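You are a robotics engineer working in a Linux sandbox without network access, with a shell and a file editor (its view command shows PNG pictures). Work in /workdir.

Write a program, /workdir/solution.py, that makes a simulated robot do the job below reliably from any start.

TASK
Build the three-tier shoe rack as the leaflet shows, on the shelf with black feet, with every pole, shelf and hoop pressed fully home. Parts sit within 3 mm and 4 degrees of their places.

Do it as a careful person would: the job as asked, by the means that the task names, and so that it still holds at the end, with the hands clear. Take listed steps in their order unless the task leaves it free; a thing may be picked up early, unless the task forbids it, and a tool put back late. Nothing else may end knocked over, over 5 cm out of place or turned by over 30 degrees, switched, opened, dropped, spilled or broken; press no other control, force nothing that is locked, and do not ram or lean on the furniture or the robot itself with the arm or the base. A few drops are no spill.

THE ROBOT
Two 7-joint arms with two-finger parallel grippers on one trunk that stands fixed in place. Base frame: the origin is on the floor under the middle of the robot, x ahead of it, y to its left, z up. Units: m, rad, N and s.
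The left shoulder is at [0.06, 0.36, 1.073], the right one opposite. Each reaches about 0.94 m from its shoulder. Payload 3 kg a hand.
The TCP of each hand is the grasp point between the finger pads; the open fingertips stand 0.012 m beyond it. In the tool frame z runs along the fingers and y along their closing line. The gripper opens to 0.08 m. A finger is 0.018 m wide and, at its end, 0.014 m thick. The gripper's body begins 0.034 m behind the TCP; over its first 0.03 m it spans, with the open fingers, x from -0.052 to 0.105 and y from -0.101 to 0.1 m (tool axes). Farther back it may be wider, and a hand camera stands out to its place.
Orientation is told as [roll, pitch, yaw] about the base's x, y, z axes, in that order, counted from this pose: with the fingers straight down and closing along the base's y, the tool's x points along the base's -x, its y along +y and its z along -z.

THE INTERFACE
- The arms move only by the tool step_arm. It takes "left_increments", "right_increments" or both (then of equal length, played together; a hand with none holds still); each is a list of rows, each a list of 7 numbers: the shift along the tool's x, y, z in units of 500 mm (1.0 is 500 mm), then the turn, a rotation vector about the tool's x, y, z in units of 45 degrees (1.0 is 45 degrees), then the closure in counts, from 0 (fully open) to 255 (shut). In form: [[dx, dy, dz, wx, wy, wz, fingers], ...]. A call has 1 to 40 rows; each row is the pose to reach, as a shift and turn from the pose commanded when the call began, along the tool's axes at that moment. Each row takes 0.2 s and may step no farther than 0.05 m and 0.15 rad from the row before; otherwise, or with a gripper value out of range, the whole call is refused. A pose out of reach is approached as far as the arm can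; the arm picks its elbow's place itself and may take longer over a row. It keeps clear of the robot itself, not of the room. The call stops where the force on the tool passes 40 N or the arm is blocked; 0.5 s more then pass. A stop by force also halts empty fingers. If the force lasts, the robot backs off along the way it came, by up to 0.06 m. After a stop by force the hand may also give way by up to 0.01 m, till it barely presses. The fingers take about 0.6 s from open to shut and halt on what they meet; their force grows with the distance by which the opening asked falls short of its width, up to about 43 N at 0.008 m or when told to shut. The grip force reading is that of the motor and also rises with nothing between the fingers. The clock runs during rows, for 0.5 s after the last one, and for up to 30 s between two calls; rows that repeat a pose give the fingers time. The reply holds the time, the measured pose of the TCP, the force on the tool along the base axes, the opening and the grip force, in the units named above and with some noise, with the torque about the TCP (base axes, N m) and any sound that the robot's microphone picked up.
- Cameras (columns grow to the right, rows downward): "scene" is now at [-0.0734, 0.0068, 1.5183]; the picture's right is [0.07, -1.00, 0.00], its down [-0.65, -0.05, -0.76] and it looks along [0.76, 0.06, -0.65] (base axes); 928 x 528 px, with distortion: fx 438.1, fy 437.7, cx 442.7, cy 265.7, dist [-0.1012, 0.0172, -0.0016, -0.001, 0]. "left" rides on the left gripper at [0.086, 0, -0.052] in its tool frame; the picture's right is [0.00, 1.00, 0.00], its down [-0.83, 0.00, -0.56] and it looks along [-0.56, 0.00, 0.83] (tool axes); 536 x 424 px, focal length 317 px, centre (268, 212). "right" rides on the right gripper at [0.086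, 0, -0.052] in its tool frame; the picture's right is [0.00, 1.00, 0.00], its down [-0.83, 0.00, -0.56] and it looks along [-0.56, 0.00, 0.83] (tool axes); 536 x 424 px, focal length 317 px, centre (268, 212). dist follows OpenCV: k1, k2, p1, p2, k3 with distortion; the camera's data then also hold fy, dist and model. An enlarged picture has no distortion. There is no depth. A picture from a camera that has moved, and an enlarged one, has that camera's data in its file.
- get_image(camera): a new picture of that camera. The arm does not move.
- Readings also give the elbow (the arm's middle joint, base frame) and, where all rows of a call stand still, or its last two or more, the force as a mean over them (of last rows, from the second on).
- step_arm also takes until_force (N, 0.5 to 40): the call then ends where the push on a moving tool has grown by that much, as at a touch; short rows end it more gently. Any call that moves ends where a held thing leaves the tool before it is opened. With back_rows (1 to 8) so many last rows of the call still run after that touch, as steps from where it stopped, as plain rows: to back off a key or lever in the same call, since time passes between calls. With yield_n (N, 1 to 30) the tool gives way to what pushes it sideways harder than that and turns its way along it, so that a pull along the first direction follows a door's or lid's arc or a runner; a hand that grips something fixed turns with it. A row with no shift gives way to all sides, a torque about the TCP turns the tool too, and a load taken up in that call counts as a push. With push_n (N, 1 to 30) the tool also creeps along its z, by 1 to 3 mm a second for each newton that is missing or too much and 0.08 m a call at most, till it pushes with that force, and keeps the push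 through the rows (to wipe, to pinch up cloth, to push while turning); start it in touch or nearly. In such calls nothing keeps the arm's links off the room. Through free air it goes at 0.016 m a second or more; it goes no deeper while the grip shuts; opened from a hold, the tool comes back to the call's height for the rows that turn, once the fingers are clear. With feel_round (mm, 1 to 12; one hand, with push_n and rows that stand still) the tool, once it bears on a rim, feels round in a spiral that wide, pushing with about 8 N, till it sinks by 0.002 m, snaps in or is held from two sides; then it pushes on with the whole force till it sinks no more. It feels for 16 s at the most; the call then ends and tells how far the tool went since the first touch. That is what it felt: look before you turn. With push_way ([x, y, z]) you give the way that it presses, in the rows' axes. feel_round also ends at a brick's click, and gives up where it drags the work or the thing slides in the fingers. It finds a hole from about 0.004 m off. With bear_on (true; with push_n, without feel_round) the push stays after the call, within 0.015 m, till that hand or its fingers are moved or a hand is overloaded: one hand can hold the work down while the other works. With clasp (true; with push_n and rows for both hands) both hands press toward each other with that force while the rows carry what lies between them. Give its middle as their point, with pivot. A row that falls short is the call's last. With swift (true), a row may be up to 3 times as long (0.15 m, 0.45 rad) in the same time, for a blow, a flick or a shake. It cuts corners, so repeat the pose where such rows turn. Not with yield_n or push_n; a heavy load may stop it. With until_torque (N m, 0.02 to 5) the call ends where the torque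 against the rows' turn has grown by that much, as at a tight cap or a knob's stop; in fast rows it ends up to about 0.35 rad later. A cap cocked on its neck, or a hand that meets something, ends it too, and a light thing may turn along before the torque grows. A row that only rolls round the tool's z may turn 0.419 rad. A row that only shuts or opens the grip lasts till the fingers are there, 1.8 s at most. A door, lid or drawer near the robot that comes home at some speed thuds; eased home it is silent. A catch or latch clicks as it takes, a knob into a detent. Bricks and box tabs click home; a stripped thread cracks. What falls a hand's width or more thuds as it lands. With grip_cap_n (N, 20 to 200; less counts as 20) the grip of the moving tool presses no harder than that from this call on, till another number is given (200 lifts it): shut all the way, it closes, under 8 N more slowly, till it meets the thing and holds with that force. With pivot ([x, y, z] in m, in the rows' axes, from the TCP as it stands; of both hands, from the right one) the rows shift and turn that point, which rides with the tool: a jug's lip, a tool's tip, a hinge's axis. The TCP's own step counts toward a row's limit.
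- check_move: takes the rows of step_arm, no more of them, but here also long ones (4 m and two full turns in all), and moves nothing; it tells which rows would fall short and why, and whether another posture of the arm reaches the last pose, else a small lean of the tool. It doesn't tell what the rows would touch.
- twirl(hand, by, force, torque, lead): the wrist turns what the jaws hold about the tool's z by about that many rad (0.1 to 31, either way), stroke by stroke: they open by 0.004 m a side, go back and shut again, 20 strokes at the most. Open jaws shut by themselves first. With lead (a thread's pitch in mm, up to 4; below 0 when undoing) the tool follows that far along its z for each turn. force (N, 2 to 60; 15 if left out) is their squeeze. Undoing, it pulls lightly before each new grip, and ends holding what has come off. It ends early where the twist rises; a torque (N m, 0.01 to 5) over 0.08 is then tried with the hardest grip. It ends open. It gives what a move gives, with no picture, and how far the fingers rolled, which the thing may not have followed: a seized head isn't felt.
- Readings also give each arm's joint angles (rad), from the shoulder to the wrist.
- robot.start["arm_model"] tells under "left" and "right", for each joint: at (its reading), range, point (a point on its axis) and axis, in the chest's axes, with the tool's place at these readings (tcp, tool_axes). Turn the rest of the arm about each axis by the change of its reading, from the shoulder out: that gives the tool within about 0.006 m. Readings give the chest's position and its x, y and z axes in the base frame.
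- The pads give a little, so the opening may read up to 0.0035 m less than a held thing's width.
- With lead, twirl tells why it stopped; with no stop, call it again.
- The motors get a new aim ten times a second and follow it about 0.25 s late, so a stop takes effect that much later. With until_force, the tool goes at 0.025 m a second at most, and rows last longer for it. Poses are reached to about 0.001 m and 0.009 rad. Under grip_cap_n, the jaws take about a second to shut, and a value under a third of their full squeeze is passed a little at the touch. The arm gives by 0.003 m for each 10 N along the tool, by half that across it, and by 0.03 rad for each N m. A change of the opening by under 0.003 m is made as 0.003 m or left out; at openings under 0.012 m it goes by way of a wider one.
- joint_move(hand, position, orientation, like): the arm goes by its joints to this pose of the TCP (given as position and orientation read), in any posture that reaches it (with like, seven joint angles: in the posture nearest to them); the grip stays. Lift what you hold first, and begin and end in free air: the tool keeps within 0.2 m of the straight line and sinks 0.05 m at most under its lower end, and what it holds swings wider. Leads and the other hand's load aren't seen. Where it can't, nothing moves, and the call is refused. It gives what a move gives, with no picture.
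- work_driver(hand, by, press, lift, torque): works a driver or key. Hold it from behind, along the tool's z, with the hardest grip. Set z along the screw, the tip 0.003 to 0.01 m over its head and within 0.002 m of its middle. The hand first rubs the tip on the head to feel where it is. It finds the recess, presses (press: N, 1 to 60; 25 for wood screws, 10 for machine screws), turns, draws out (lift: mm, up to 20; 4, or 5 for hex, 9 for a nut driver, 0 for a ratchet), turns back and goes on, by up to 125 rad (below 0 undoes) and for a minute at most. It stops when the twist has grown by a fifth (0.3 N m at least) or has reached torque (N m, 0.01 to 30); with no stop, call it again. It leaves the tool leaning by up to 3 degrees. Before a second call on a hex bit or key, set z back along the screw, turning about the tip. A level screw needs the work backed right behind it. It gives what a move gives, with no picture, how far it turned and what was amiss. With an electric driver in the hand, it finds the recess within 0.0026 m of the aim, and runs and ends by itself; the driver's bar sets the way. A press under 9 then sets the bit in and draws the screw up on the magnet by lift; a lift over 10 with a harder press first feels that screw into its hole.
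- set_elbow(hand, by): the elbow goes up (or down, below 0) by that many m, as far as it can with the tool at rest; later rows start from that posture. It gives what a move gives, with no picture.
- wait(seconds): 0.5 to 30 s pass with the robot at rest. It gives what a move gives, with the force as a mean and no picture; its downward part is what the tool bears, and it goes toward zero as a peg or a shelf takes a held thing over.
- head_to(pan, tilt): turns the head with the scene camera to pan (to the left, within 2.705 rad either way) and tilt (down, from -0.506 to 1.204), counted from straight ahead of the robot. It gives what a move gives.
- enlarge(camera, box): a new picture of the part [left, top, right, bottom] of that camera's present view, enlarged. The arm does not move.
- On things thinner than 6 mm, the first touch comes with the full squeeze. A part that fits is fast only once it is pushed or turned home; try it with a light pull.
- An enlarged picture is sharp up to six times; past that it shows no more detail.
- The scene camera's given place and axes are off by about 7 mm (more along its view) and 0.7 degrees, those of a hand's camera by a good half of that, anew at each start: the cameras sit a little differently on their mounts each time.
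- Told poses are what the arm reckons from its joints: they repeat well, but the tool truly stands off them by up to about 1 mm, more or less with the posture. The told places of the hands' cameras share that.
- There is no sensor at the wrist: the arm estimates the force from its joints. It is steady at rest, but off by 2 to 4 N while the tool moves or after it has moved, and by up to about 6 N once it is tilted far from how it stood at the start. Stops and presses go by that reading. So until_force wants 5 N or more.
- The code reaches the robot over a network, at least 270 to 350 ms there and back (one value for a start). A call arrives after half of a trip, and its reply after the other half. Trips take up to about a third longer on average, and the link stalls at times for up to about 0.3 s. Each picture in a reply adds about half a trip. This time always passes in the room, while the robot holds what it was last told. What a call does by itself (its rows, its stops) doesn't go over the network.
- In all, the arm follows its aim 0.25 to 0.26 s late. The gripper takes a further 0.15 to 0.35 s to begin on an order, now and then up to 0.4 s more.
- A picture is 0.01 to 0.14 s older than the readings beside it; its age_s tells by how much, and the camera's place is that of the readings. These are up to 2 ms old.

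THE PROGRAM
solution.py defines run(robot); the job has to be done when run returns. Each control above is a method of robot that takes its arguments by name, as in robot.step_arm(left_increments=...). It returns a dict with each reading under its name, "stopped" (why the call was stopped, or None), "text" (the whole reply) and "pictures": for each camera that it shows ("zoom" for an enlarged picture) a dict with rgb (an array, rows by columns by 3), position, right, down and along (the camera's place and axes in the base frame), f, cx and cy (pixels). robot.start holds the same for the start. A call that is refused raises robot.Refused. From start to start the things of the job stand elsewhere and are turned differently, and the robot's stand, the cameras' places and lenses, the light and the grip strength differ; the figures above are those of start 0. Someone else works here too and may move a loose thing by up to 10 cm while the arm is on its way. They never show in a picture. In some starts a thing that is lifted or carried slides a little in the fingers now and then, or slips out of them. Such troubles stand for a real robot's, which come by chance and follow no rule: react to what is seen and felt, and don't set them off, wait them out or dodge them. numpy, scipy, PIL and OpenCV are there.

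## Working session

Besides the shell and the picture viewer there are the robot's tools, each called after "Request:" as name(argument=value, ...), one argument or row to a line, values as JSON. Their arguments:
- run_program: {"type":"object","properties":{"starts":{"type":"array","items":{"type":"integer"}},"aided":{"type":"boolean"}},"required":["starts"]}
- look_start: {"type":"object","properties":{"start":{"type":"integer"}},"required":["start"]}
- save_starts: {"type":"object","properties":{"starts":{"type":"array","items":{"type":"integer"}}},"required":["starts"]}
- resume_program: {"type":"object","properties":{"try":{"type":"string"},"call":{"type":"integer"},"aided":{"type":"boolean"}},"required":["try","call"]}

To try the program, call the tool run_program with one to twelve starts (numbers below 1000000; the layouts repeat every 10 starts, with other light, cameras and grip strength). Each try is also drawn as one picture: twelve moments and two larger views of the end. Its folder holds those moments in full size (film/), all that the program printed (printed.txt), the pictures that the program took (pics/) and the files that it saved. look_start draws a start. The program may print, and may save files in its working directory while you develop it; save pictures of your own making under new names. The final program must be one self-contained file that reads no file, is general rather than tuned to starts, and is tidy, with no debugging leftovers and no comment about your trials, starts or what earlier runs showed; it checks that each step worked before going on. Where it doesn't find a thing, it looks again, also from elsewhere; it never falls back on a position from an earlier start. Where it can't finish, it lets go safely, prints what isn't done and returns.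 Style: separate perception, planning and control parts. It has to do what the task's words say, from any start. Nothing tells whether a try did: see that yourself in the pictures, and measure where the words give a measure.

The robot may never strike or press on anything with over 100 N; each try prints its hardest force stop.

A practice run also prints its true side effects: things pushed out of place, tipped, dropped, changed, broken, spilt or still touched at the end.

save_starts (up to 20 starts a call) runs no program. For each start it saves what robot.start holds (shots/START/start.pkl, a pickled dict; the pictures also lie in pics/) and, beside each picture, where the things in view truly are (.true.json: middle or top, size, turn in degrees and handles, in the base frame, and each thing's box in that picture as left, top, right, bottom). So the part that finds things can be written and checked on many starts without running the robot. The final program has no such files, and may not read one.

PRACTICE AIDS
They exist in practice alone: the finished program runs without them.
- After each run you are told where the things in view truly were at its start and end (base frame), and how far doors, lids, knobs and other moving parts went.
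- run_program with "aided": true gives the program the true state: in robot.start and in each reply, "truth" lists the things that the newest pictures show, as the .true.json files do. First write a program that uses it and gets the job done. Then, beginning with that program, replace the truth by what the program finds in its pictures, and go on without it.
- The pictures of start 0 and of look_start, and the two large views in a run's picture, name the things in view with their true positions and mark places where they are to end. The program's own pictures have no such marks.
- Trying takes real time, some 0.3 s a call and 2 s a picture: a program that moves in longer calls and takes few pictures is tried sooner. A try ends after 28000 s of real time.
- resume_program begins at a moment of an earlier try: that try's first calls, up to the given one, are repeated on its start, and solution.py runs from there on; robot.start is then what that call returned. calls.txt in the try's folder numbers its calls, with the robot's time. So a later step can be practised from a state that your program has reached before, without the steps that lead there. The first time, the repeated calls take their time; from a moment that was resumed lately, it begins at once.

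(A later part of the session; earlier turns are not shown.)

```bash
cd /workdir; cat dev/src/40_job.py dev/src/50_poles.py
```

```text
# ---------------------------------------------------------------------------------------------
# The job
# ---------------------------------------------------------------------------------------------

class Workshop:
    """The robot and what it knows of the bench and the parts."""

    def __init__(self, robot):
        self.link = Link(robot)
        self.arms = {side: Arm(self.link, side) for side in SIDES}
        self.cameras = Cameras(self.link, self.arms)
        self.bench = self.bench_edge = None   # its height, and the x of its front edge
        self.base = None                      # the footed shelf, its length toward the left
        self.spare = {}                       # the shelves that wait, by name
        self.loose_poles = []                 # the tops of the poles that wait
        self.tiers = 1                        # shelves in the rack
        self.poles = {}                       # corner: top, of the poles on the highest shelf
        self.loose_hoops = {}                 # side: where a hoop should wait
        self.hoops = {}                       # side: the hoop on that end of the rack

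    def deck(self):
        """The rack's highest shelf."""
        return Shelf(self.base.point(up=(self.tiers - 1) * (POLE_RISE + SKIRT)), self.base.axes)

    def corner(self, side, far):
        return next(k for k, (along, across) in enumerate(CORNERS)
                    if along == SIDES[side] and (across < 0) == far)

    def end(self, side):
        """The near and the far corner of one end of the rack."""
        return [self.corner(side, far) for far in (False, True)]

    def loose_poles_on(self, side):
        """The tops of the poles that wait on one side, from near to far."""
        tops = [top for top in self.loose_poles if top[1] * SIDES[side] > 0]
        if not tops:
            raise Trouble(f'no pole stands on the {side}')
        return sorted(tops, key=lambda top: top[0])

    def columns(self, but=None):
        tops = [top for top in (*self.loose_poles, *self.poles.values()) if top is not but]
        tops += [tip + (HOOP_HEIGHT + HOOP_TUBE) * UP
                 for hoop in self.hoops.values() for tip in hoop.tips()]
        return [Column.of_shelf(self.deck()), *map(Column.of_pole, tops)]

    def headroom(self):
        """A height at which the empty hand passes over everything."""
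        return max(column.top[2] for column in self.columns()) + 0.06

    def park(self, *sides):
        for side in sides or SIDES:
            arm = self.arms[side]
            if not arm.parked:
                if self.base is not None:
                    self.clear_away(arm)
                arm.park()

    def clear_away(self, arm):
        """Brings the hand up over the parts, drawing it in where the arm would overstretch."""
        height = self.headroom() + HAND_HALF_WIDTH * abs(arm.axes[2, 1])
        goal = flat(arm.position) + max(arm.position[2], height) * UP
        while arm.reach.span(goal, arm.axes) > EASY_SPAN + 0.008 and goal[0] > BENCH_X[0]:
            goal[0] -= 0.005
        if length(goal - arm.position) > 0.005:
            arm.glide(goal)

    def come_over(self, arm, position, axes):
        """Brings the empty hand to a pose from above."""
        self.clear_away(arm)
        above = flat(position) + max(position[2], self.headroom()) * UP
        while arm.reach.span(above, axes) > EASY_SPAN + 0.008 and above[0] > BENCH_X[0]:
            above[0] -= 0.005
        arm.swing(above, axes)
        if length(position - above) > 0.002:
            arm.go(position, axes)

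    def watch(self, side, middle):
        arm = self.arms[side]
        position, axes = watching_pose(side, middle)
        if length(position - arm.position) > 0.01:
            self.park(side)
            arm.swing(position, axes, WATCHING)

    def hands_clear(self):
        """Lets go, and takes both hands away as far as they can go."""
        for side, arm in self.arms.items():
            with suppress(Trouble):
                if not arm.parked:
                    arm.back_off(0.046)
                self.park(side)

    def press_on(self, side, spot, force, drift=ZERO):
        """Presses down with the shut fingers where `spot` is to end up. Tells whether a joint
        snapped, and how far above the spot the fingers stopped."""
        arm = self.arms[side]
        position, axes = plan_press(arm.reach, spot)
        arm.jaws(0)
        self.come_over(arm, position + 0.03 * UP, axes)
        arm.go(position + 0.022 * UP, axes, within=0.001)
        if arm.glide(position - 0.016 * UP, pace=0.002, touch=7):
            raise Trouble('nothing was felt where a part was to be pressed')
        snapped, lowest = arm.press(force, drift)
        note('press_on', snapped, lowest - position[2])
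        arm.shift(0.02 * UP)
        return snapped, lowest - position[2]

    def look_round(self, side):
        """Views of one end of the footed shelf and of the poles beside it, from a hand."""
        middle, views = self.base.sockets()[self.end(side)].mean(0), []
        for position, axes in calibration_poses(side, middle, self.headroom() + 0.02):
            self.come_over(self.arms[side], position, axes)
            views.append(self.cameras.whole(side))
        self.park(side)
        return views

    def take_stock(self, pan, tilt):
        """Finds the parts and calibrates all three cameras on them."""
        self.park()
        self.cameras.turn_head(pan, tilt)
        views = {'scene': self.cameras.survey('scene', BENCH_GUESS + 0.03, BENCH_GUESS + 0.1)}
        self.base, spare, poles = sort_parts(views['scene'])
        self.loose_poles = [pole.point for pole in poles]
        views.update({side: self.look_round(side) for side in SIDES})
        self.base, self.loose_poles = calibrate(views, self.base, poles)
        self.cameras.mounts = {camera: views[camera][0].mount for camera in views}
        self.bench = self.base.middle[2] - FOOTED_HEIGHT
        note('bench', self.bench, self.base.middle)
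        self.bench_edge = find_bench_edge(views['scene'], self.base, self.bench)
        self.spare = {name: fit_shelf(shelf, shelf.sightings, LYING_LEVEL)
                      for name, shelf in spare.items()}
        self.loose_hoops = {side: hoop_behind(self.loose_poles_on(side)) for side in SIDES}

    def get_ready(self):
        """Takes stock, from another pose of the head each time that fails."""
        *first, last = (0.0, 0.62), (0.12, 0.72), (-0.12, 0.52), (-0.08, 0.7), (0.06, 0.56)
        for pose in first:
            with suppress(Trouble):
                return self.take_stock(*pose)
        return self.take_stock(*last)

    def surveys(self, low, high):
        """Views of the bench between two heights: from the head, then from each raised hand."""
        for camera in ('scene', *SIDES):
            self.park()
            if camera in SIDES:
                self.watch(camera, self.deck().point(up=POLE_RISE if self.tiers < 3 else 0.0))
            views = self.cameras.survey(camera, low, high)
            self.park()
            yield views

    def look_again(self):
        """Finds the rack and the loose poles anew."""
        deck = self.deck()
        kinds = {k: 'pole' if k in self.poles else 'socket'
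                 for side in SIDES if side not in self.hoops for k in self.end(side)}
        for views in self.surveys(self.bench + 0.03, deck.middle[2] + POLE_RISE):
            found = find_deck(views, deck, kinds)
            if found is None:
                continue
            self.base = Shelf(flat(found.middle) + self.base.middle[2] * UP, found.axes)
            self.poles = {k: found.sockets(POLE_RISE)[k] for k in self.poles}
            loose = [pole.point for pole in find_poles(views, self.bench + POLE_LENGTH)
                     if all(length(pole.miss(top)) > 0.01 for top in self.poles.values())]
            note('look_again', self.base.middle, self.base.yaw, np.round(loose, 4).tolist())
            if len(loose) >= len(self.loose_poles):
                self.loose_poles = loose[:len(self.loose_poles)]
                return
        raise Trouble('a loose pole is missing' if found else 'the rack was not found again')


class Fitter:
    """Fits one part with one hand. A subclass has the stages: take, carry, engage, press_home."""

    OPEN = 0.036                              # the fingers' opening round the part
    GAPS = (0.0, 0.08)                        # and its bounds while they hold it

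    def __init__(self, shop, side, name):
        self.shop, self.side, self.name = shop, side, name
        self.other = next(other for other in SIDES if other != side)
        self.arm = shop.arms[side]
        self.held = None                      # the part in the hand, in the tool's axes
        self.taken = None                     # its pose when it was gripped
        self.trail = []                       # and on its way since

    def fit(self):
        """Begins anew after a trouble, with the part put back and a new look at the bench."""
        for attempt in range(3):
            if attempt:
                self.shop.look_again()
            try:
                self.take()
                self.carry()
                self.engage()
            except Trouble as trouble:
                print(f'Trouble with the {self.name}: {trouble}.')
                note('RETRY', self.name, trouble)
                self.put_back()
            else:
                self.press_home()
                return
        raise Trouble(f'the {self.name} could not be set in its place')

    def holds(self):
        return self.arm.closure == 255 and self.GAPS[0] < self.arm.gap < self.GAPS[1]

    def grip(self, part):
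        self.arm.jaws(0)
        if not self.holds():
            raise Trouble('the fingers did not close on it')
        self.remember(part)
        self.taken, self.trail = part, []

    def check_grip(self):
        if not self.holds():
            raise Slipped('it slipped out of the fingers')

    def in_hand(self):
        return type(self.held)(self.arm.world(self.held.middle), self.arm.axes @ self.held.axes)

    def remember(self, part):
        self.held = type(part)(self.arm.local(part.middle), self.arm.axes.T @ part.axes)

    def tool_pose(self, part):
        """The tool's pose that brings the held part to that pose."""
        axes = part.axes @ self.held.axes.T
        return part.middle - axes @ self.held.middle, axes

    def bring(self, part, **how):
        """Carries the part to that pose, and notes it for the way back."""
        self.trail.append(part)
        self.arm.go(*self.tool_pose(part), **how)
        self.check_grip()

    def resting_pose(self):
        """The tool's pose that sets the part down where it was taken."""
        return self.tool_pose(self.taken)

    def put_back(self):
        """Takes a held part back the way it came, feeling its way, and lets go."""
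        with suppress(Slipped):
            if self.holds():
                for part in reversed(self.trail):
                    self.arm.glide(*self.tool_pose(part), pace=0.005, spin=0.02, touch=10)
                    self.check_grip()
                position, axes = self.resting_pose()
                for height in (0.035, 0.03, 0.012, 0.0):
                    self.arm.glide(position + height * UP, axes, pace=0.003, spin=0.02, touch=10)
        if not self.arm.parked:
            self.arm.back_off(self.OPEN)
        self.shop.park()


class PoleFitter(Fitter):
    """Takes a pole from its block and presses it into a socket of the highest shelf."""

    GAPS = (0.019, 0.027)

    def __init__(self, shop, side, far):
        super().__init__(shop, side, f'{"far" if far else "near"} {side} pole')
        self.corner = shop.corner(side, far)
        self.chosen = self.socket = None      # the pole's top in its block, and where it is to go
        self.upright = None                   # its axes there

    def see_top(self, top, search):
        """A pole's top, seen by the hand camera from just above."""
        for rise in (0.0, 0.02):
            if rise:
                self.arm.shift(rise * UP)
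            seen = fit_ring(self.shop.cameras.whole(self.side), top, 'pole', search)
            if seen:
                return seen.at_height(top[2])
        raise Trouble(f'the top of the {self.name} was not seen')

    def grip_under(self, top, axes):
        arm = self.arm
        arm.go(top + 0.018 * UP, axes, within=0.0006)
        if not arm.glide(top - POLE_GRIP * UP, pace=0.005, touch=8):
            raise Blocked('the hand touched something on its way down')
        # The closing fingers draw the pole to their middle.
        top, tip = (arm.world(arm.local(end) * [1, 0, 1]) for end in (top, top - POLE_LENGTH * UP))
        self.grip(Pole(tip, turn(np.cross(UP, unit(top - tip)))))

    def take(self):
        shop, arm = self.shop, self.arm
        # The lower tier uses up the far poles, which the rack would later hem in.
        self.chosen = shop.loose_poles_on(self.side)[-1 if shop.tiers == 1 else 0]
        self.socket = shop.deck().sockets()[self.corner]
        taking, setting = plan_pole(self.side, arm.reach, self.chosen, self.socket,
                                    shop.columns(but=self.chosen))
        self.upright = setting @ taking.T
        arm.jaws(self.OPEN)
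        shop.come_over(arm, self.chosen + 0.04 * UP, taking)
        self.grip_under(self.see_top(self.chosen, 0.012), taking)
        self.bring(self.in_hand().moved(0.035 * UP), pace=0.012, within=0.004)

    def hovering(self):
        """The pole over its socket, set off so that the camera sees both."""
        lens = flat(self.upright @ self.held.axes.T @ (CAMERA - self.held.middle))
        aside = -0.5 * max(0.09 - length(lens), 0) * unit(lens)
        return Pole(self.socket + 0.035 * UP + aside, self.upright)

    def carry(self):
        pole, goal = self.in_hand(), self.hovering()
        self.bring(pole.moved(max(goal.middle[2] - pole.middle[2], 0) * UP), within=0.004)
        self.bring(goal)

    def look(self):
        """Measures the pole's tip and the socket in one picture; the head camera checks the tip's
        height. A pole that has slid in the fingers is first brought back over the socket."""
        arm, cameras = self.arm, self.shop.cameras
        for _ in range(4):
            self.check_grip()
            guess = self.in_hand()
            view = cameras.close_up(self.side, [self.socket, guess.middle], 0.02)
            pole, score = fit_pole(view, guess, arm.position)
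            if score < 0.65:
                view = cameras.close_up(self.side, [self.socket, guess.middle], 0.07)
                guesses = [guess.moved(ZERO, angle * arm.axes[:, 1], arm.position)
                           for angle in np.arange(-0.4, 0.41, 0.05)]
                pole, score = max((fit_pole(view, turned, arm.position) for turned in guesses),
                                  key=lambda fit: fit[1])
            note('tip score', score, pole.middle - guess.middle)
            if score < 0.5:
                raise Trouble('its lower end was not seen')
            drop = pole_drop(cameras.close_up('scene', pole.middle, 0.04), pole, view.position)
            slid = abs(drop) > 0.004
            self.remember(pole.moved(-drop * slid * pole.axes[:, 2]))
            if not slid and length(flat(pole.axes[:, 2])) < 0.03:
                break
            note('SLID pole', drop, pole.axes[:, 2])
            arm.go(*self.tool_pose(self.hovering()), pace=0.01, spin=0.04)
        seen = fit_ring(view, self.socket, 'socket', 0.008)
        note('look', seen and (seen.quality, seen.radius, seen.at_height(self.socket[2]) - self.socket))
        if not seen:
            raise Trouble('its socket was not seen')
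        self.socket = seen.at_height(self.socket[2])

    def move_tip(self, place, **how):
        return self.arm.shift(place - self.in_hand().middle, **how)

    def engage(self):
        for offset in search_offsets():
            self.look()
            for height, pace in ((0.014, 0.005), (0.005, 0.002), (-0.012, 0.0012)):
                if not self.move_tip(self.socket + offset + height * UP, pace=pace, touch=9):
                    break
            pole = self.in_hand()
            depth = self.socket[2] - pole.middle[2]
            note('enter', depth, pole.middle - self.socket, pole.top - self.socket)
            if depth > 0.0025:
                return
            if depth < -0.001:                # an early touch: it has slid down in the fingers
                note('SLID down', depth)
                self.remember(pole.moved(depth * pole.axes[:, 2]))
            self.arm.shift(0.015 * UP)
            self.move_tip(self.hovering().middle)
        raise Trouble('it did not find its socket')

    def press_home(self):
        """A pole is home when it has snapped in and its top shows plumb over the socket."""
        shop, arm = self.shop, self.arm
        shop.loose_poles = [top for top in shop.loose_poles if top is not self.chosen]
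        shop.poles[self.corner] = plumb = self.socket + POLE_RISE * UP
        snapped = False
        for tolerance in (0.0018, 0.002, 0.003):
            arm.shift(flat(self.socket - self.in_hand().top))
            snapped = snapped or any(arm.press(force)[0] for force in PRESSES)
            note('press', snapped, self.in_hand().top - self.socket)
            arm.jaws(self.OPEN)
            arm.glide(plumb + 0.04 * UP)
            shop.poles[self.corner] = top = self.see_top(plumb, 0.01)
            note('top', top - plumb)
            if length(top - plumb) < tolerance:
                return
            note('RETRY straighten')
            self.grip_under(top, arm.axes)
            arm.shift(-0.004 * UP)            # holds the rack down
        raise Trouble(f'the {self.name} does not stand home and upright')
```

```bash
cd /workdir; cat dev/src/60_shelves.py dev/src/70_hoops.py dev/src/90_run.py; cat dev/debug.py dev/m1.py dev/m3.py
```

```text
class ShelfFitter(Fitter):
    """Takes a spare shelf by its end and presses it onto the four poles. The free hand's camera
    watches from above; it sees poles and shelf alike, so its own errors cancel."""

    OPEN = 0.046
    GAPS = (0.003, 0.02)

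    def __init__(self, shop, kind):
        self.kind, self.shelf = kind, shop.spare[kind].facing([1, 0, 0])
        super().__init__(shop, 'left' if self.shelf.middle[1] > 0 else 'right', f'{kind} shelf')
        self.tops = None                      # a shelf whose sockets lie at the poles' tops
        self.gap = None                       # the fingers' opening that goes with `held`
        self.level_pose = None                # the tool's, as it came to grip the shelf

    def find_tops(self):
        shop = self.shop
        guess = shop.deck().facing([0, -SIDES[self.side], 0]).moved(POLE_RISE * UP)
        shop.watch(self.other, guess.middle)
        sightings = shop.cameras.sight(self.other, guess, 'pole')
        self.tops = fit_shelf(guess, sightings, LYING_LEVEL)
        note('tops', self.tops.middle - guess.middle, [(1e3 * (s.at_height(self.tops.middle[2]) - self.tops.sockets()[k])).round(1)[:2] for k, s in sightings.items()], [s.quality for s in sightings.values()])
        if len(sightings) < 3 or self.tops.misfit() > 0.003:
            raise Trouble('the tops of the poles were not seen in their places')

    def locate(self):
        """Finds the spare shelf where it was last seen, or else anywhere on its side."""
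        shop, z = self.shop, self.shelf.middle[2]
        sightings = shop.cameras.sight('scene', self.shelf, search=0.011)
        shelf = fit_shelf(self.shelf, sightings, ON_THE_BENCH)
        note('locate', shelf.middle, shelf.axes[:, 0], len(sightings), sightings and shelf.misfit())
        if len(sightings) >= 3 and shelf.misfit() < 0.002:
            return shelf
        for views in shop.surveys(z - 0.03, z):
            for shelf in find_shelves(views, z):
                if shelf.middle[1] * SIDES[self.side] > 0.2:
                    note('RETRY located', shelf.middle, shelf.axes[:, 0])
                    return shelf.facing([1, 0, 0])
        raise Trouble('it was not found')

    def check_unmoved(self):
        sightings = self.shop.cameras.sight('scene', self.shelf, search=0.004)
        note('unmoved', [length(seen.miss(self.shelf.sockets()[k])) for k, seen in sightings.items()])
        if not sightings:
            raise Trouble('it no longer lies where it was seen')

    def draw_out(self):
        """Slides the shelf along its length till its end stands out over the bench's edge."""
        shop, arm = self.shop, self.arm
        for _ in range(4):
            shop.park(self.side)
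            self.shelf = self.locate()
            short = plan_shelf_grip(self.side, self.shelf)[0][0] - PALM - shop.bench_edge
            if short < -0.006:
                return
            arm.jaws(0.048)
            spot = self.shelf.point(-0.06, up=FINGERTIP)
            shop.come_over(arm, spot + 0.015 * UP, tool_axes(20))
            self.check_unmoved()
            if arm.glide(spot - 0.015 * UP, pace=0.002, touch=6):
                raise Trouble('it was not felt under the fingers')
            arm.shift(-0.0035 * UP)
            arm.shift(-1.08 * (short + 0.012) * self.shelf.axes[:, 0], pace=0.005, touch=15)
            self.shelf = self.shelf.moved(flat(arm.position - spot))
            arm.shift(0.01 * UP)
        raise Trouble('it would not slide')

    def take(self):
        arm = self.arm
        self.draw_out()
        self.find_tops()
        grip, axes = plan_shelf_grip(self.side, self.shelf)
        before = grip - 0.06 * axes[:, 2]
        arm.jaws(self.OPEN)
        arm.swing(before + 0.08 * UP, axes, LEVEL_HAND)
        arm.go(before, axes, within=0.001)
        self.check_unmoved()
        beyond = min(0.006, self.shop.bench_edge + PALM - 0.003 - grip[0])
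        arm.glide(grip + beyond * axes[:, 2], pace=0.006, touch=10)
        self.level_pose = flat(arm.position) + grip[2] * UP, axes
        pushed = SHELF_HALF[0] - PALM - arm.local(self.shelf.middle)[2]
        self.grip(self.shelf.moved(pushed * axes[:, 2]))
        note('shelf gap', arm.gap, self.held.middle)
        arm.shift(0.012 * UP, pace=0.004)
        arm.shift(0.05 * UP, -DROOP * self.shelf.axes[:, 1], pace=0.006)
        self.remember(self.drooped(DROOP))
        self.trail.append(self.in_hand())

    def resting_pose(self):
        """The hand has to be level there, as it reaches down past the bench's edge."""
        return self.level_pose

    def remember(self, part):
        super().remember(part)
        self.gap = self.arm.gap

    def drooped(self, angle):
        shelf = self.in_hand()
        return shelf.moved(ZERO, angle * shelf.axes[:, 1], self.arm.position)

    def check_grip(self):
        """A shelf that sags in the fingers pries them open, which tells by about how much."""
        super().check_grip()
        pried = self.arm.gap - self.gap
        if abs(pried) > 0.001:
            note('PRIED', pried)
            self.remember(self.drooped(np.clip(SAG * pried, -0.35, 0.35)))

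    def tool_pose(self, part):
        """A shelf that has sagged is raised less, as the wrist can't bend up any farther."""
        position, axes = super().tool_pose(part)
        excess = min(np.arcsin(axes[2, 2]) - RAISED - DROOP, np.arcsin(part.axes[2, 0]) - 0.03)
        return position, turn(max(excess, 0) * part.axes[:, 1]) @ axes

    def hovering(self, gap, lean=0.0):
        """The shelf with the spigots of its free end `gap` over their poles, the others higher."""
        axes = turn(lean * self.tops.axes[:, 1]) @ self.tops.axes
        free_end = self.tops.point(SOCKET_HALF[0], up=gap)
        return Shelf(free_end - axes @ [SOCKET_HALF[0], 0, -SKIRT - SPIGOT], axes)

    def follow(self, path):
        for position, axes in path:
            grip = -self.held.middle @ self.held.axes
            self.bring(Shelf(position - axes @ grip, axes), within=0.015, pace=0.02, spin=0.04)

    def carry(self):
        height = self.tool_pose(self.hovering(0.11))[0][2]
        self.follow(rising_path(self.side, self.arm.position, height))
        self.find_tops()
        self.follow(swinging_path(self.side, self.tool_pose(self.hovering(0.11))[0], self.tops.yaw))
        self.bring(self.hovering(0.085, -0.06), within=0.015, pace=0.01, spin=0.04)

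    def look(self, search=0.008):
        """Measures the held shelf; gives each spigot's tip relative to its pole's top."""
        self.check_grip()
        for droop, search in ((0, search), (0, 0.04), (0.12, 0.04), (-0.12, 0.04), (0.24, 0.04)):
            guess = self.drooped(droop)
            sightings = self.shop.cameras.sight(self.other, guess, search=search)
            shelf = fit_shelf(guess, sightings, IN_THE_HAND, self.arm.position)
            if len(sightings) >= 3 and shelf.misfit() < 0.001:
                break
        else:
            raise Trouble('it was not seen in the hand')
        self.remember(shelf)
        offsets = shelf.sockets(-SKIRT - SPIGOT) - self.tops.sockets()
        note('look', len(sightings), shelf.misfit(), 'off', (offsets * 1e3).round(1).tolist(), 'vs guess', ((shelf.sockets() - guess.sockets()) * 1e3).round(1)[[0, 2]].tolist(), 'droop', self.held.axes[1, 0])
        return offsets

    def lower(self, end, offsets, aim, depth):
        """Lines up the spigots of one end with their poles and lets them down by `depth`."""
        for _ in range(4):
            miss = flat(offsets[end].mean(0)) - aim
            if length(miss) < 0.0006:
                break
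            self.arm.shift(-miss)
            offsets = self.look()
        self.arm.shift(-(offsets[end, 2].mean() + depth) * UP, pace=0.002, touch=9)
        return self.look()

    def engage(self):
        """The free end goes in first, then the held end."""
        held_end, free_end = map(list, ENDS)
        self.look(0.04)
        for aim in search_offsets():
            for gap in (0.025, 0.008):
                self.arm.glide(*self.tool_pose(self.hovering(gap, 0.025)), pace=0.006, spin=0.015)
                offsets = self.look()
            offsets = self.lower(free_end, offsets, aim, 0.006)
            if offsets[free_end, 2].max() < -0.0025:
                offsets = self.lower(held_end, offsets, aim, 0.012)
                if offsets[:, 2].max() < -0.005:
                    return
            note('RETRY engage')
        raise Trouble('its spigots did not find the poles')

    def press_home(self):
        """Spigots go home silently, so each corner is judged by its height under the fingers."""
        shop = self.shop
        self.arm.back_off(self.OPEN)
        shop.tiers, shop.poles = shop.tiers + 1, {}
        deck = shop.deck()
        level = deck.middle[2] + BOARD * (self.kind == 'wood-topped')
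        for side in (self.side, self.other):
            shop.park()
            spots = [flat(top) + 0.022 * unit(flat(self.tops.middle - top)) + level * UP
                     for top in self.tops.sockets() if (top - deck.middle)[1] * SIDES[side] > 0]
            for force in PRESSES:
                spots = [spot for spot in spots if shop.press_on(side, spot, force)[1] > 0.0015]
            if spots:
                raise Trouble(f'the {self.name} did not go fully home')
        shop.park()


class HoopFitter(Fitter):
    """Takes a hoop by its near leg and presses it into one end of the top shelf. Both hands'
    cameras measure it against the sockets, from opposite sides."""

    GAPS = (0.012, 0.022)

    def __init__(self, shop, side):
        super().__init__(shop, side, f'{side} hoop')
        self.sockets = None                   # the near one and the far one
        self.mounts = {}                      # of the cameras, as anchored on these sockets

    def find_sockets(self):
        shop, end = self.shop, self.shop.end(self.side)
        deck = shop.deck()
        shop.park(self.side)
        shop.watch(self.other, deck.point(0.05 * SIDES[self.side], up=-0.03))
        sightings = shop.cameras.sight(self.other, deck, ends=[end])
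        if len(sightings) < 2:
            raise Trouble('its sockets were not seen')
        near, far = (sightings[k].at_height(deck.middle[2]) for k in end)
        self.sockets = (near + far) / 2 + np.outer([-1, 1], unit(far - near)) * SOCKET_HALF[1]
        note('sockets', self.sockets - deck.sockets()[end])
        self.mounts = {}

    def locate(self):
        """Looks for the hoop from close by, then from farther up."""
        arm, guess, outward = self.arm, self.shop.loose_hoops[self.side], SIDES[self.side]
        axes = tool_axes(35, -52 * outward)
        arm.swing(guess.point(-0.235, 0.11 * outward, 0.3), axes)
        for ahead, aside, up in ((-0.14, 0.085, 0.17), (-0.2, 0.1, 0.22), (-0.12, 0.11, 0.24)):
            arm.go(guess.point(ahead, aside * outward, up), axes)
            hoop = find_hoop(self.shop.cameras.whole(self.side), guess, 0.12)
            if hoop:
                return hoop
        raise Trouble('it was not found')

    def take(self):
        arm = self.arm
        self.find_sockets()
        columns = [Column.of_pole(top) for top in self.sockets]
        arm.jaws(self.OPEN)
        hoop = self.locate()
        grip, axes = plan_hoop_grip(self.side, arm.reach, hoop, columns)
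        note('hoop grip', grip, axes[:, 2], clearance(grip, axes, columns))
        arm.go(grip - 0.07 * axes[:, 2], axes, within=0.001)
        hoop = find_hoop(self.shop.cameras.whole(self.side), hoop, 0.012)
        if not hoop:
            raise Trouble('it no longer stands where it was seen')
        grip, axes = plan_hoop_grip(self.side, arm.reach, hoop, columns)
        arm.go(grip - 0.04 * axes[:, 2], axes, within=0.001)
        if not arm.glide(grip, pace=0.005, touch=8):
            raise Blocked('the hand touched something on its way to it')
        self.grip(hoop)
        self.bring(hoop.moved(0.028 * UP), within=0.004, pace=0.004, touch=12)

    def hovering(self, gap):
        along = unit(self.sockets[1] - self.sockets[0])
        return Hoop(self.sockets.mean(0) + gap * UP, level_axes(along))

    def carry(self):
        """Out from the rack, up beside it and in over the sockets."""
        hoop, goal = self.in_hand(), self.hovering(0.07)
        outward = SIDES[self.side] * goal.axes[:, 1]
        lane = goal.moved(0.087 * outward)
        out = max((self.tool_pose(lane)[0] - self.arm.position) @ outward, 0)
        self.bring(hoop.moved(out * outward - 0.02 * goal.axes[:, 0]), within=0.004, pace=0.01)
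        self.bring(lane, within=0.004, pace=0.02)
        self.bring(goal, within=0.004, pace=0.015)

    def views(self, guess, margin):
        """From both hands; while the sockets show freely, the views are anchored on them."""
        cameras = self.shop.cameras
        views = {self.side: cameras.whole(self.side), self.other: cameras.close_up(
            self.other, [*self.sockets, *(guess.tips() + HOOP_HEIGHT * UP)], margin)}
        for camera, view in views.items():
            view.remount(self.mounts.get(camera, view.mount))
            if guess.middle[2] > self.sockets[0, 2] + 0.025:
                rings = [fit_ring(view, socket, 'socket', 0.016) for socket in self.sockets]
                note('   anchor', [seen and seen.quality for seen in rings])
                sighted = [(ring, socket) for ring, socket in zip(rings, self.sockets) if ring]
                if sighted:
                    anchor(view, *zip(*sighted))
                    self.mounts[camera] = view.mount
        if self.other not in self.mounts:
            raise Trouble('its sockets are no longer where they were seen')
        return list(views.values())

    def look(self):
        """Measures the held hoop; gives each tip relative to its socket."""
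        self.check_grip()
        arm, guess, floor = self.arm, self.in_hand(), self.sockets[0, 2]
        hoop, share = fit_hoop(guess, self.views(guess, 0.02), floor)
        if share < 0.65:
            slid = find_slid_hoop(self.views(guess, 0.06), guess, arm.position, arm.axes, floor)
            note('SLID hoop', share, slid[1])
            hoop, share = max((hoop, share), slid, key=lambda fit: fit[1])
        offsets = hoop.tips() - self.sockets
        note('look', share, (offsets * 1e3).round(1).tolist(), (turn_vector(hoop.axes) * 1e3).round(1))
        if share < 0.45:
            raise Trouble('it was not seen in the hand')
        self.remember(hoop)
        return offsets

    def line_up(self, gap):
        """Brings both tips `gap` over their sockets, level and alike."""
        for _ in range(4):
            self.arm.glide(*self.tool_pose(self.hovering(gap)), pace=0.005, spin=0.03)
            askew = np.subtract(*self.look())
            if length(flat(askew)) < 0.001 and abs(askew[2]) < 0.002:
                return

    def engage(self):
        arm = self.arm
        self.look()
        arm.glide(*self.tool_pose(self.hovering(0.04)), pace=0.008, spin=0.03)
        self.look()
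        for aim in search_offsets():
            self.line_up(0.014)
            for gap, pace in ((0.004, 0.002), (-0.008, 0.0012)):
                goal = self.hovering(gap).middle + aim
                arm.shift(goal - self.in_hand().middle, pace=pace, touch=9)
            if self.look()[:, 2].max() < -0.003:
                return
            note('RETRY engage')
        raise Trouble('its legs did not find their sockets')

    def press_bend(self, way, force, rocking=False):
        """Presses on the far (1) or the near (-1) bend."""
        home, top = self.hovering(-SPIGOT), HOOP_HEIGHT + HOOP_TUBE
        spot = home.point(way * (SOCKET_HALF[1] - HOOP_BEND - 0.004), up=top)
        drift = rocking * way * top / (2 * SOCKET_HALF[1] - HOOP_BEND) * home.axes[:, 0]
        return self.shop.press_on(self.side, spot, force, drift)

    def press_home(self):
        """The near leg goes in by the grip, the far one under the fingertips. The hoop rocks as
        they do, and the hand goes along so as not to drag the rack. It snaps with both legs in;
        a last press on each bend seats it and measures its height."""
        shop, arm = self.shop, self.arm
        shop.hoops[self.side] = home = self.hovering(-SPIGOT)
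        snapped, _ = arm.press(25, (SPIGOT - HOOP_GRIP) / (2 * SOCKET_HALF[1]) * home.axes[:, 0])
        note('press', snapped, self.in_hand().tips() - self.sockets)
        arm.back_off(self.OPEN)
        shop.park(self.other)
        snapped = snapped or any(self.press_bend(way, force, rocking=True)[0]
                                 for force, way in itertools.product(PRESSES, (1, -1)))
        proud = max(self.press_bend(way, PRESSES[0])[1] for way in (-1, 1))
        if proud > (0.002 if snapped else 0.0):
            raise Trouble(f'the {self.name} did not go fully home')
        shop.park()


def fit_poles(shop):
    for side in SIDES:
        for far in (True, False):
            PoleFitter(shop, side, far).fit()
        shop.park(side)


def fit_hoops(shop):
    for side in SIDES:
        HoopFitter(shop, side).fit()


def run(robot):
    shop = Workshop(robot)
    steps = [('finding the parts', shop.get_ready),
             ('the lower poles', lambda: fit_poles(shop)),
             ('the grid shelf', lambda: ShelfFitter(shop, 'grid').fit()),
             ('the upper poles', lambda: fit_poles(shop)),
             ('the wood-topped shelf', lambda: ShelfFitter(shop, 'wood-topped').fit()),
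             ('the hoops', lambda: fit_hoops(shop))]
    for done, (_, step) in enumerate(steps):
        try:
            step()
        except Exception as trouble:
            shop.hands_clear()
            undone = ', '.join(name for name, _ in steps[done:])
            print(f'Stopped, as {trouble}. Not done: {undone}.')
            return
    print('The rack is built.')

# ======== development only ========
import pickle, base64, zlib, time as _time, traceback
np.set_printoptions(precision=4, suppress=True, linewidth=250)
_LOG = open('log.txt', 'w'); _N = [0]
def _f(x):
    if isinstance(x, (float, np.floating)): return f'{x:.4f}'
    if isinstance(x, (tuple, list)): return '(' + ' '.join(_f(y) for y in x) + ')'
    return str(x)
def note(*a): print('#', _N[0], *map(_f, a), file=_LOG, flush=True)
_call = Link.call
def _logged(self, name, **k):
    _N[0] += 1
    try: s = _call(self, name, **k)
    except Exception as e:
        print(_N[0], name, 'EXC', e, {a: b for a, b in k.items() if 'incr' not in a}, file=_LOG, flush=True); raise
    r = self.readings; h = k.get('hand') or ('left' if 'left_increments' in k else 'right')
    extra = {a: b for a, b in r.items() if not a.startswith(('left_', 'right_', 'chest', 'head', 'left joints', 'right joints', 'stopped', 'hardest', 'stops so')) and a not in ('text', 'pictures', 'time_s', 'truth')}
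    print(_N[0], name[:5], h[0], r['time_s'], r[h + '_position'], r[h + '_orientation'], 'F', r[h + '_force'], 'M', r[h + '_moment'], 'g', r[h + '_finger_gap'], r[h + '_grasp_force'], 'q', np.round(r[h + '_joint angles'], 2).tolist(), ('STOP ' + s[:110]) if s else '', str(extra)[:200] if extra else '', file=_LOG, flush=True)
    return s
Link.call = _logged
def _counted(fn):
    def g(self, *a, **k):
        _N[0] += 1
        return fn(self, *a, **k)
    return g
Link.picture = _counted(Link.picture); Link.enlarged = _counted(Link.enlarged)
_plan_pole = plan_pole
def plan_pole(side, reach, top, socket, columns):
    a, b = _plan_pole(side, reach, top, socket, columns); note('plan', side, top, socket, 'tilt', np.degrees(np.arccos(-a[2, 2])), 'cam', a[:, 0], 'room', clearance(top - POLE_GRIP * UP, a, columns)); return a, b
def _plain(x):
    if isinstance(x, Part): return (type(x).__name__, x.middle, x.axes)
    if isinstance(x, list): return [_plain(v) for v in x]
    if isinstance(x, dict): return {k: _plain(v) for k, v in x.items()}
    return x
def _unplain(x):
    if isinstance(x, tuple) and len(x) == 3 and isinstance(x[0], str) and x[0] in ("Shelf", "Hoop", "Pole"): return globals()[x[0]](x[1], x[2])
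    if isinstance(x, list): return [_unplain(v) for v in x]
    if isinstance(x, dict): return {k: _unplain(v) for k, v in x.items()}
    return x
def truths(shop, name):
    _N[0] += 1
    things = shop.link.robot.get_image(camera='scene').get('truth') or []
    if isinstance(things, dict): things = things.get('things', [])
    base = [t for t in things if t['name'] == 'footed shelf']
    if not base: return
    b = np.array(base[0]['centre']); out = [f"base {b} {base[0]['yaw']}"]
    mm = lambda c: np.round((np.array(c) - [b[0], b[1], 0]) * 1e3, 1).tolist()
    near = [t for t in things if 'centre' in t and abs(t['centre'][1] - b[1]) < 0.27 and t['centre'][2] > 0.845]
    for lo, hi in ((0.845, 0.9), (1.0, 1.1)):
        ps = [t['centre'] for t in near if 'pole' in t['name'] and lo < t['centre'][2] < hi]
        if ps: out.append(f"poles{len(ps)} {mm(np.mean(ps, 0))} zmax {max(p[2] for p in ps)}")
    out += [f"{t['name'][:4]} {mm(t['centre'])}" for t in near if 'pole' not in t['name']]
    note('TRUE', name, *out)
def save(shop, name):
    truths(shop, name)
    st = _START[0] or shop.link.robot.start
    start = {k: v for k, v in st.items() if k not in ('truth', 'text')}
    strip = lambda p: {k: (np.zeros(v.shape, np.uint8) if k == 'rgb' else v) for k, v in p.items()}
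    start['pictures'] = {c: strip(p) for c, p in st['pictures'].items()}
    d = dict(start=start, n=_N[0], shop={k: _plain(v) for k, v in vars(shop).items() if k not in ('link', 'arms', 'cameras')}, mounts=shop.cameras.mounts, lens=strip(shop.cameras.lenses['scene']), arms={s: (a.closure, a.parked) for s, a in shop.arms.items()})
    open(f'state_{name}.txt', 'w').write(base64.b64encode(zlib.compress(pickle.dumps(d))).decode()); note('SAVED', name, 'real', round(_time.time() - _T0))
_START = [None]; _T0 = _time.time()
def restore(robot, text):
    d = pickle.loads(zlib.decompress(base64.b64decode(text))); _START[0] = d['start']; _N[0] = d['n']
    class Fake: start = d['start']
    shop = Workshop(Fake); shop.link.robot = robot; shop.link.readings = robot.start
    vars(shop).update({k: _unplain(v) for k, v in d['shop'].items()}); shop.cameras.mounts = d['mounts']; shop.cameras.lenses['scene'] = d['lens']
    for s, a in shop.arms.items(): a.closure, a.parked = d['arms'][s]
    if 'left_position' not in robot.start or 'arm_model' not in robot.start: shop.link.call('wait', seconds=0.5)
    return shop

_TRUE = {}
def _truth(reply):
    things = reply.get('truth') or []
    if isinstance(things, dict): things = things.get('things', [])
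    for t in things:
        if 'centre' not in t: continue
        c = np.array(t['centre']); known = _TRUE.setdefault(t['name'], [])
        state = np.r_[c, t.get('yaw', 0) * 0.0005 * ('pole' not in t['name']), t.get('tilt', 0) * 0.0005]
        if not known or min(np.abs(state - k).max() for k in known) > 0.0015:
            if _N[0] > 0: print('T', _N[0], t['name'], t['centre'], t.get('yaw'), t.get('tilt'), file=_LOG, flush=True)
            known.append(state)
class Spy:
    def __init__(self, robot): self._r = robot; self.start = robot.start; self.Refused = robot.Refused; _truth(robot.start)
    def __getattr__(self, name):
        def f(**k):
            r = getattr(self._r, name)(**k); _truth(r); return r
        return f

def run(robot):
    shop = Workshop(Spy(robot))
    try:
        shop.get_ready(); save(shop, 'ready')
        fit_poles(shop); save(shop, 'poles1')
        ShelfFitter(shop, 'grid').fit(); save(shop, 'shelf1')
        fit_poles(shop); save(shop, 'poles2')
        ShelfFitter(shop, 'wood-topped').fit(); save(shop, 'shelf2')
        for side in SIDES: HoopFitter(shop, side).fit(); save(shop, 'hoop' + side)
    except Exception as e:
        note('FAILED', traceback.format_exc()[-600:]); print('FAILED', _N[0], repr(e))
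        for c in ('scene', 'left', 'right'): shop.link.picture(c)
# the job, with troubles put into the program's own beliefs
def once(f, name, before=None, after=None):
    orig = getattr(f, name); done = []
    def g(*a, **k):
        first = not done; done.append(1)
        if first and before: before(f)
        r = orig(*a, **k)
        if first and after: after(f)
        return r
    setattr(f, name, g); return f
def slide(angle, down, yaw=0.0):
    def h(f):
        part = f.in_hand(); f.arm.shift(0.03 * UP); part = f.in_hand()
        f.arm.shift(ZERO, angle * f.arm.axes[:, 1] + yaw * UP); f.remember(part.moved(down * UP)); note('INJECT slide', angle, down)
    return h
def shift_rack(d):
    def h(f):
        f.shop.base = f.shop.base.moved(np.array(d)); f.shop.poles = {k: t + d for k, t in f.shop.poles.items()}; note('INJECT rack', d)
    return h
def shift_loose(f): f.shop.loose_poles = [t + [0.025, 0, 0] for t in f.shop.loose_poles]; note('INJECT loose')
def fail(f): note('INJECT fail'); raise Trouble('injected')
def shift_shelf(f): f.shelf = f.shelf.moved(np.array([-0.01, 0.03, 0])); note('INJECT shelf')
def run(robot):
    shop = restore(Spy(robot), STATE) if 'STATE' in globals() else Workshop(Spy(robot))
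    try:
      if shop.base is None:
        shop.get_ready(); save(shop, 'ready')
        once(PoleFitter(shop, 'left', True), 'carry', slide(0.12, 0.008)).fit()
        once(PoleFitter(shop, 'left', False), 'take', shift_rack([-0.04, 0, 0])).fit(); shop.park()
        once(PoleFitter(shop, 'right', True), 'take', shift_loose).fit()
        once(PoleFitter(shop, 'right', False), 'carry', slide(-0.2, 0.0)).fit(); shop.park(); save(shop, 'poles1')
      if shop.tiers == 1:
        once(once(ShelfFitter(shop, 'grid'), 'check_unmoved', shift_shelf), 'engage', None, fail).fit(); save(shop, 'shelf1')
      if shop.loose_poles:
        once(PoleFitter(shop, 'left', True), 'carry', slide(-0.07, 0.0)).fit()
        once(PoleFitter(shop, 'left', False), 'engage', fail).fit(); shop.park()
        once(PoleFitter(shop, 'right', True), 'take', shift_rack([-0.03, 0.02, 0])).fit()
        once(PoleFitter(shop, 'right', False), 'carry', slide(0.0, 0.004)).fit(); shop.park(); save(shop, 'poles2')
      if shop.tiers == 2:
        once(ShelfFitter(shop, 'wood-topped'), 'engage', fail).fit(); save(shop, 'shelf2')
      if True:
        once(HoopFitter(shop, 'left'), 'engage', slide(0.2, 0.005)).fit(); save(shop, 'hoopleft')
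        once(HoopFitter(shop, 'right'), 'engage', None, fail).fit(); save(shop, 'hoopright')
    except Exception as e:
        note('FAILED', traceback.format_exc()[-600:]); print('FAILED', _N[0], repr(e))
        for c in ('scene', 'left', 'right'): shop.link.picture(c)
```

```bash
cd /workdir; cat dev/l.sh dev/sum.sh; awk '($1>=305 && $1<=345) || ($1=="#" && $2>=305 && $2<=345)' runs/050_start103/log.txt | cut -c1-230
```

```text
#!/bin/bash
# l.sh [from-pattern] : notes and events of the last run;  l.sh -a from to : all lines
R=${R:-$(ls -d /workdir/runs/*|tail -1)}; echo $R
if [ "$1" = -a ]; then awk -v a=$2 -v b=$3 '{n=($1=="#")?$2:$1} n>=a&&n<=b' $R/log.txt | grep -v "tip score" | sed -e 's/step_ //' -e 's/STOP stopped in/STOP/' -e 's/, /,/g' | cut -c1-${W:-200}
else grep -E "^#|STOP|EXC|\{" $R/log.txt | grep -v -E "tip score| mount |changed by as much[^{]*$" | awk -v a=${1:-0} '{n=($1=="#")?$2:$1} n>=a' | sed -e 's/ \[.*\] g \([0-9. ]*\) q \[.*\] / g \1 /' -e "s/STOP stopped in row [0-9]* .*changed by as much[^{]*/touch /" -e "s/, /,/g" | cut -c1-${W:-260}; fi
#!/bin/bash
# sum.sh RUN : one-screen summary of a batch
for R in /workdir/runs/$1_start*; do echo "== ${R##*_} $(grep -E '^# [0-9]+ TRUE' $R/log.txt | tail -1 | sed -e 's/^# [0-9]* TRUE//' -e 's/, /,/g' -e 's/  */ /g'| cut -c1-230)"
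grep -E "PRIED|SLID|FAILED|RETRY|EXC" $R/log.txt | cut -c1-160
grep -E "leant|left the tool|thud|touch[a-z]* " $R/log.txt | grep -v '^#' | sed -e 's/ \[.*\] / /' | cut -c1-200
done
305 step_ l 469.2 [0.8534, 0.2025, 1.2054] [0.0, 0.45, 3.044] F [-2.6, -1.3, 1.0] M [0.45, -0.38, 0.34] g 0.0356 0.1 q [0.34, 0.65, -0.23, 0.95, 0.12, 1.11, -3.08]  
306 joint l 472.6 [0.6574, 0.2635, 1.2031] [0.0, -0.347, -1.307] F [-2.8, -0.3, 1.1] M [0.28, -0.3, 0.15] g 0.0356 0.1 q [-0.22, 0.06, 0.3, 1.71, 0.33, 1.27, -1.32]  
307 step_ l 475.2 [0.6591, 0.2642, 0.9686] [0.0, -0.347, -1.309] F [-1.6, 0.4, 1.3] M [0.14, -0.16, 0.33] g 0.0356 0.1 q [-0.25, 0.26, 0.36, 2.07, 0.35, 0.74, -1.47]  
309 step_ l 476.7 [0.6584, 0.2641, 0.9479] [0.001, -0.349, -1.311] F [-2.2, 1.0, 1.6] M [0.22, -0.03, 0.36] g 0.0356 0.0 q [-0.24, 0.3, 0.36, 2.08, 0.36, 0.69, -1.48]  
310 step_ l 477.7 [0.6584, 0.2644, 0.9464] [0.0, -0.347, -1.309] F [-2.9, 1.4, 1.1] M [-0.07, -0.26, 0.33] g 0.0356 0.0 q [-0.24, 0.3, 0.36, 2.08, 0.36, 0.69, -1.48]  
311 step_ l 480.1 [0.6583, 0.2644, 0.91] [0.0, -0.347, -1.309] F [-2.6, 1.1, 2.5] M [0.18, -0.23, 0.23] g 0.0356 0.1 q [-0.24, 0.37, 0.36, 2.09, 0.36, 0.61, -1.5]  
312 step_ l 481.5 [0.6583, 0.2645, 0.9099] [-0.002, -0.356, -1.309] F [-3.5, 1.3, 1.7] M [0.04, -0.36, 0.21] g 0.0226 38.3 q [-0.24, 0.37, 0.36, 2.09, 0.37, 0.61, -1.51]  
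313 step_ l 482.9 [0.6585, 0.2648, 0.9451] [-0.002, -0.356, -1.309] F [-3.1, -0.5, 0.1] M [0.23, -0.22, 0.31] g 0.0211 37.8 q [-0.25, 0.3, 0.36, 2.08, 0.36, 0.68, -1.49]  
314 step_ l 485.3 [0.6579, 0.2642, 1.1756] [-0.004, -0.356, -1.309] F [-3.0, 0.1, 1.5] M [0.3, -0.24, 0.2] g 0.0211 38.1 q [-0.27, 0.06, 0.34, 1.78, 0.34, 1.21, -1.34]  
315 step_ l 488.5 [0.6811, 0.2092, 1.1753] [0.0, -0.363, -0.124] F [-2.1, -0.6, -0.4] M [0.26, -0.27, 0.23] g 0.0211 38.0 q [-0.14, 0.04, 0.39, 1.87, -0.08, 0.88, 0.16]  
# 316 tip score 0.6637 [-0.0022  0.0009  0.    ]
# 317 drop 0.0165 0.0266 0.0174
# 317 look (0.6500 0.0106 [0.0005 0.     0.    ])
318 step_ l 491.7 [0.6822, 0.2089, 1.1609] [0.002, -0.366, -0.124] F [-1.7, -0.7, 0.9] M [0.27, -0.03, 0.27] g 0.0211 38.0 q [-0.14, 0.05, 0.39, 1.9, -0.09, 0.84, 0.17] STOP stopped in row 5 (left hand): the force on the tool chan
# 318 enter -0.0205 [0.0002 0.001  0.0205] [ 0.0007 -0.0005  0.2085]
# 318 SLID down -0.0205
319 step_ l 492.7 [0.6832, 0.2086, 1.1751] [-0.007, -0.358, -0.114] F [-2.6, -0.9, -3.0] M [-0.03, -0.39, 0.01] g 0.021 37.7 q [-0.14, 0.05, 0.39, 1.86, -0.08, 0.89, 0.17]  
320 step_ l 493.7 [0.6832, 0.2091, 1.1966] [0.0, -0.356, -0.115] F [-1.9, -0.5, -1.4] M [0.04, -0.23, 0.2] g 0.021 38.3 q [-0.13, 0.04, 0.39, 1.81, -0.08, 0.94, 0.17]  
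# 321 tip score 1.0854 [ 0.0014 -0.0018 -0.    ]
# 322 drop -0.0005 0.9444 0.6214
# 322 look None
# 322 RETRY near left pole its socket was not seen
323 step_ l 495.8 [0.6806, 0.2085, 1.1964] [0.005, -0.367, -0.126] F [-3.3, -1.7, -0.7] M [0.23, -0.41, 0.39] g 0.021 38.1 q [-0.13, 0.03, 0.39, 1.83, -0.08, 0.93, 0.16]  
324 step_ l 502.6 [0.67, 0.2368, 1.1964] [0.005, -0.363, -0.718] F [-2.7, -0.4, 0.2] M [0.21, -0.39, 0.35] g 0.0209 37.4 q [-0.18, 0.0, 0.34, 1.84, 0.22, 1.0, -0.65]  
325 step_ l 509.4 [0.659, 0.266, 1.1958] [0.002, -0.36, -1.309] F [-1.1, -0.2, 1.8] M [0.21, 0.0, 0.2] g 0.0209 37.6 q [-0.23, 0.06, 0.3, 1.73, 0.34, 1.25, -1.34]  
326 step_ l 515.0 [0.6581, 0.2648, 1.0804] [0.002, -0.36, -1.309] F [-2.5, 0.7, 0.8] M [-0.01, -0.21, 0.14] g 0.0209 38.5 q [-0.21, 0.11, 0.3, 1.96, 0.37, 0.98, -1.42]  
327 step_ l 520.6 [0.6576, 0.2638, 0.9654] [0.002, -0.361, -1.309] F [-2.7, -0.3, 1.4] M [0.12, -0.46, 0.5] g 0.0206 38.7 q [-0.2, 0.26, 0.3, 2.08, 0.4, 0.73, -1.5]  
328 step_ l 521.6 [0.6584, 0.2642, 0.9652] [0.002, -0.36, -1.309] F [-3.4, 0.0, 0.7] M [0.04, -0.36, 0.42] g 0.0206 37.7 q [-0.19, 0.26, 0.3, 2.07, 0.39, 0.73, -1.5]  
329 step_ l 522.9 [0.6585, 0.2656, 0.9647] [0.003, -0.363, -1.318] F [-2.5, 0.5, 9.1] M [0.13, -0.28, 0.3] g 0.0206 37.6 q [-0.2, 0.26, 0.3, 2.07, 0.4, 0.73, -1.52]  
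330 step_ l 524.4 [0.6589, 0.2657, 0.9645] [0.007, -0.365, -1.32] F [-2.6, 1.5, 1.9] M [0.01, 0.03, 0.2] g 0.0206 37.6 q [-0.2, 0.26, 0.3, 2.07, 0.4, 0.72, -1.52] STOP stopped in row 4 (left hand): the force on the tool changed by
331 step_ l 525.9 [0.6583, 0.2651, 0.9645] [0.005, -0.363, -1.311] F [-2.0, -0.8, 3.4] M [0.25, -0.08, 0.32] g 0.0206 38.0 q [-0.2, 0.26, 0.3, 2.08, 0.4, 0.72, -1.51] STOP stopped in row 3 (left hand): the force on the tool change
332 step_ l 527.3 [0.6583, 0.2652, 0.9645] [0.005, -0.363, -1.311] F [-2.2, -0.7, 3.6] M [0.27, -0.11, 0.32] g 0.0356 0.0 q [-0.2, 0.26, 0.3, 2.08, 0.4, 0.72, -1.51]  
333 step_ l 529.4 [0.6521, 0.287, 1.0254] [0.005, -0.365, -1.311] F [-3.3, 0.4, 0.9] M [0.17, -0.45, 0.22] g 0.0356 0.0 q [-0.23, 0.15, 0.29, 2.05, 0.4, 0.87, -1.51]  {'heard': 'thud, thud'}
334 step_ l 531.4 [0.6525, 0.2871, 1.2035] [0.005, -0.363, -1.311] F [-3.4, 0.9, 1.9] M [0.22, -0.45, 0.31] g 0.0356 0.1 q [-0.24, 0.03, 0.26, 1.74, 0.35, 1.28, -1.37]  
335 joint l 533.9 [0.3792, 0.4701, 1.2496] [0.002, -0.263, 0.002] F [-3.1, 0.4, 2.6] M [0.34, -0.29, 0.18] g 0.0356 0.0 q [-0.21, -0.85, -0.11, 2.42, -0.01, 1.32, -0.29]  
```

```bash
cd /workdir; ls runs/050_start103; ls runs/050_start103/pics | awk -F_ '$1>=305 && $1<=345'
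```

```text
calls.txt
film
film.png
log.txt
pics
printed.txt
solution.py
state_poles1.txt
state_ready.txt
state_shelf1.txt
315_scene.json
315_scene.png
319_left.json
319_left.png
326_zoom.json
326_zoom.png
327_zoom.json
327_zoom.png
343_left.json
343_left.png
```

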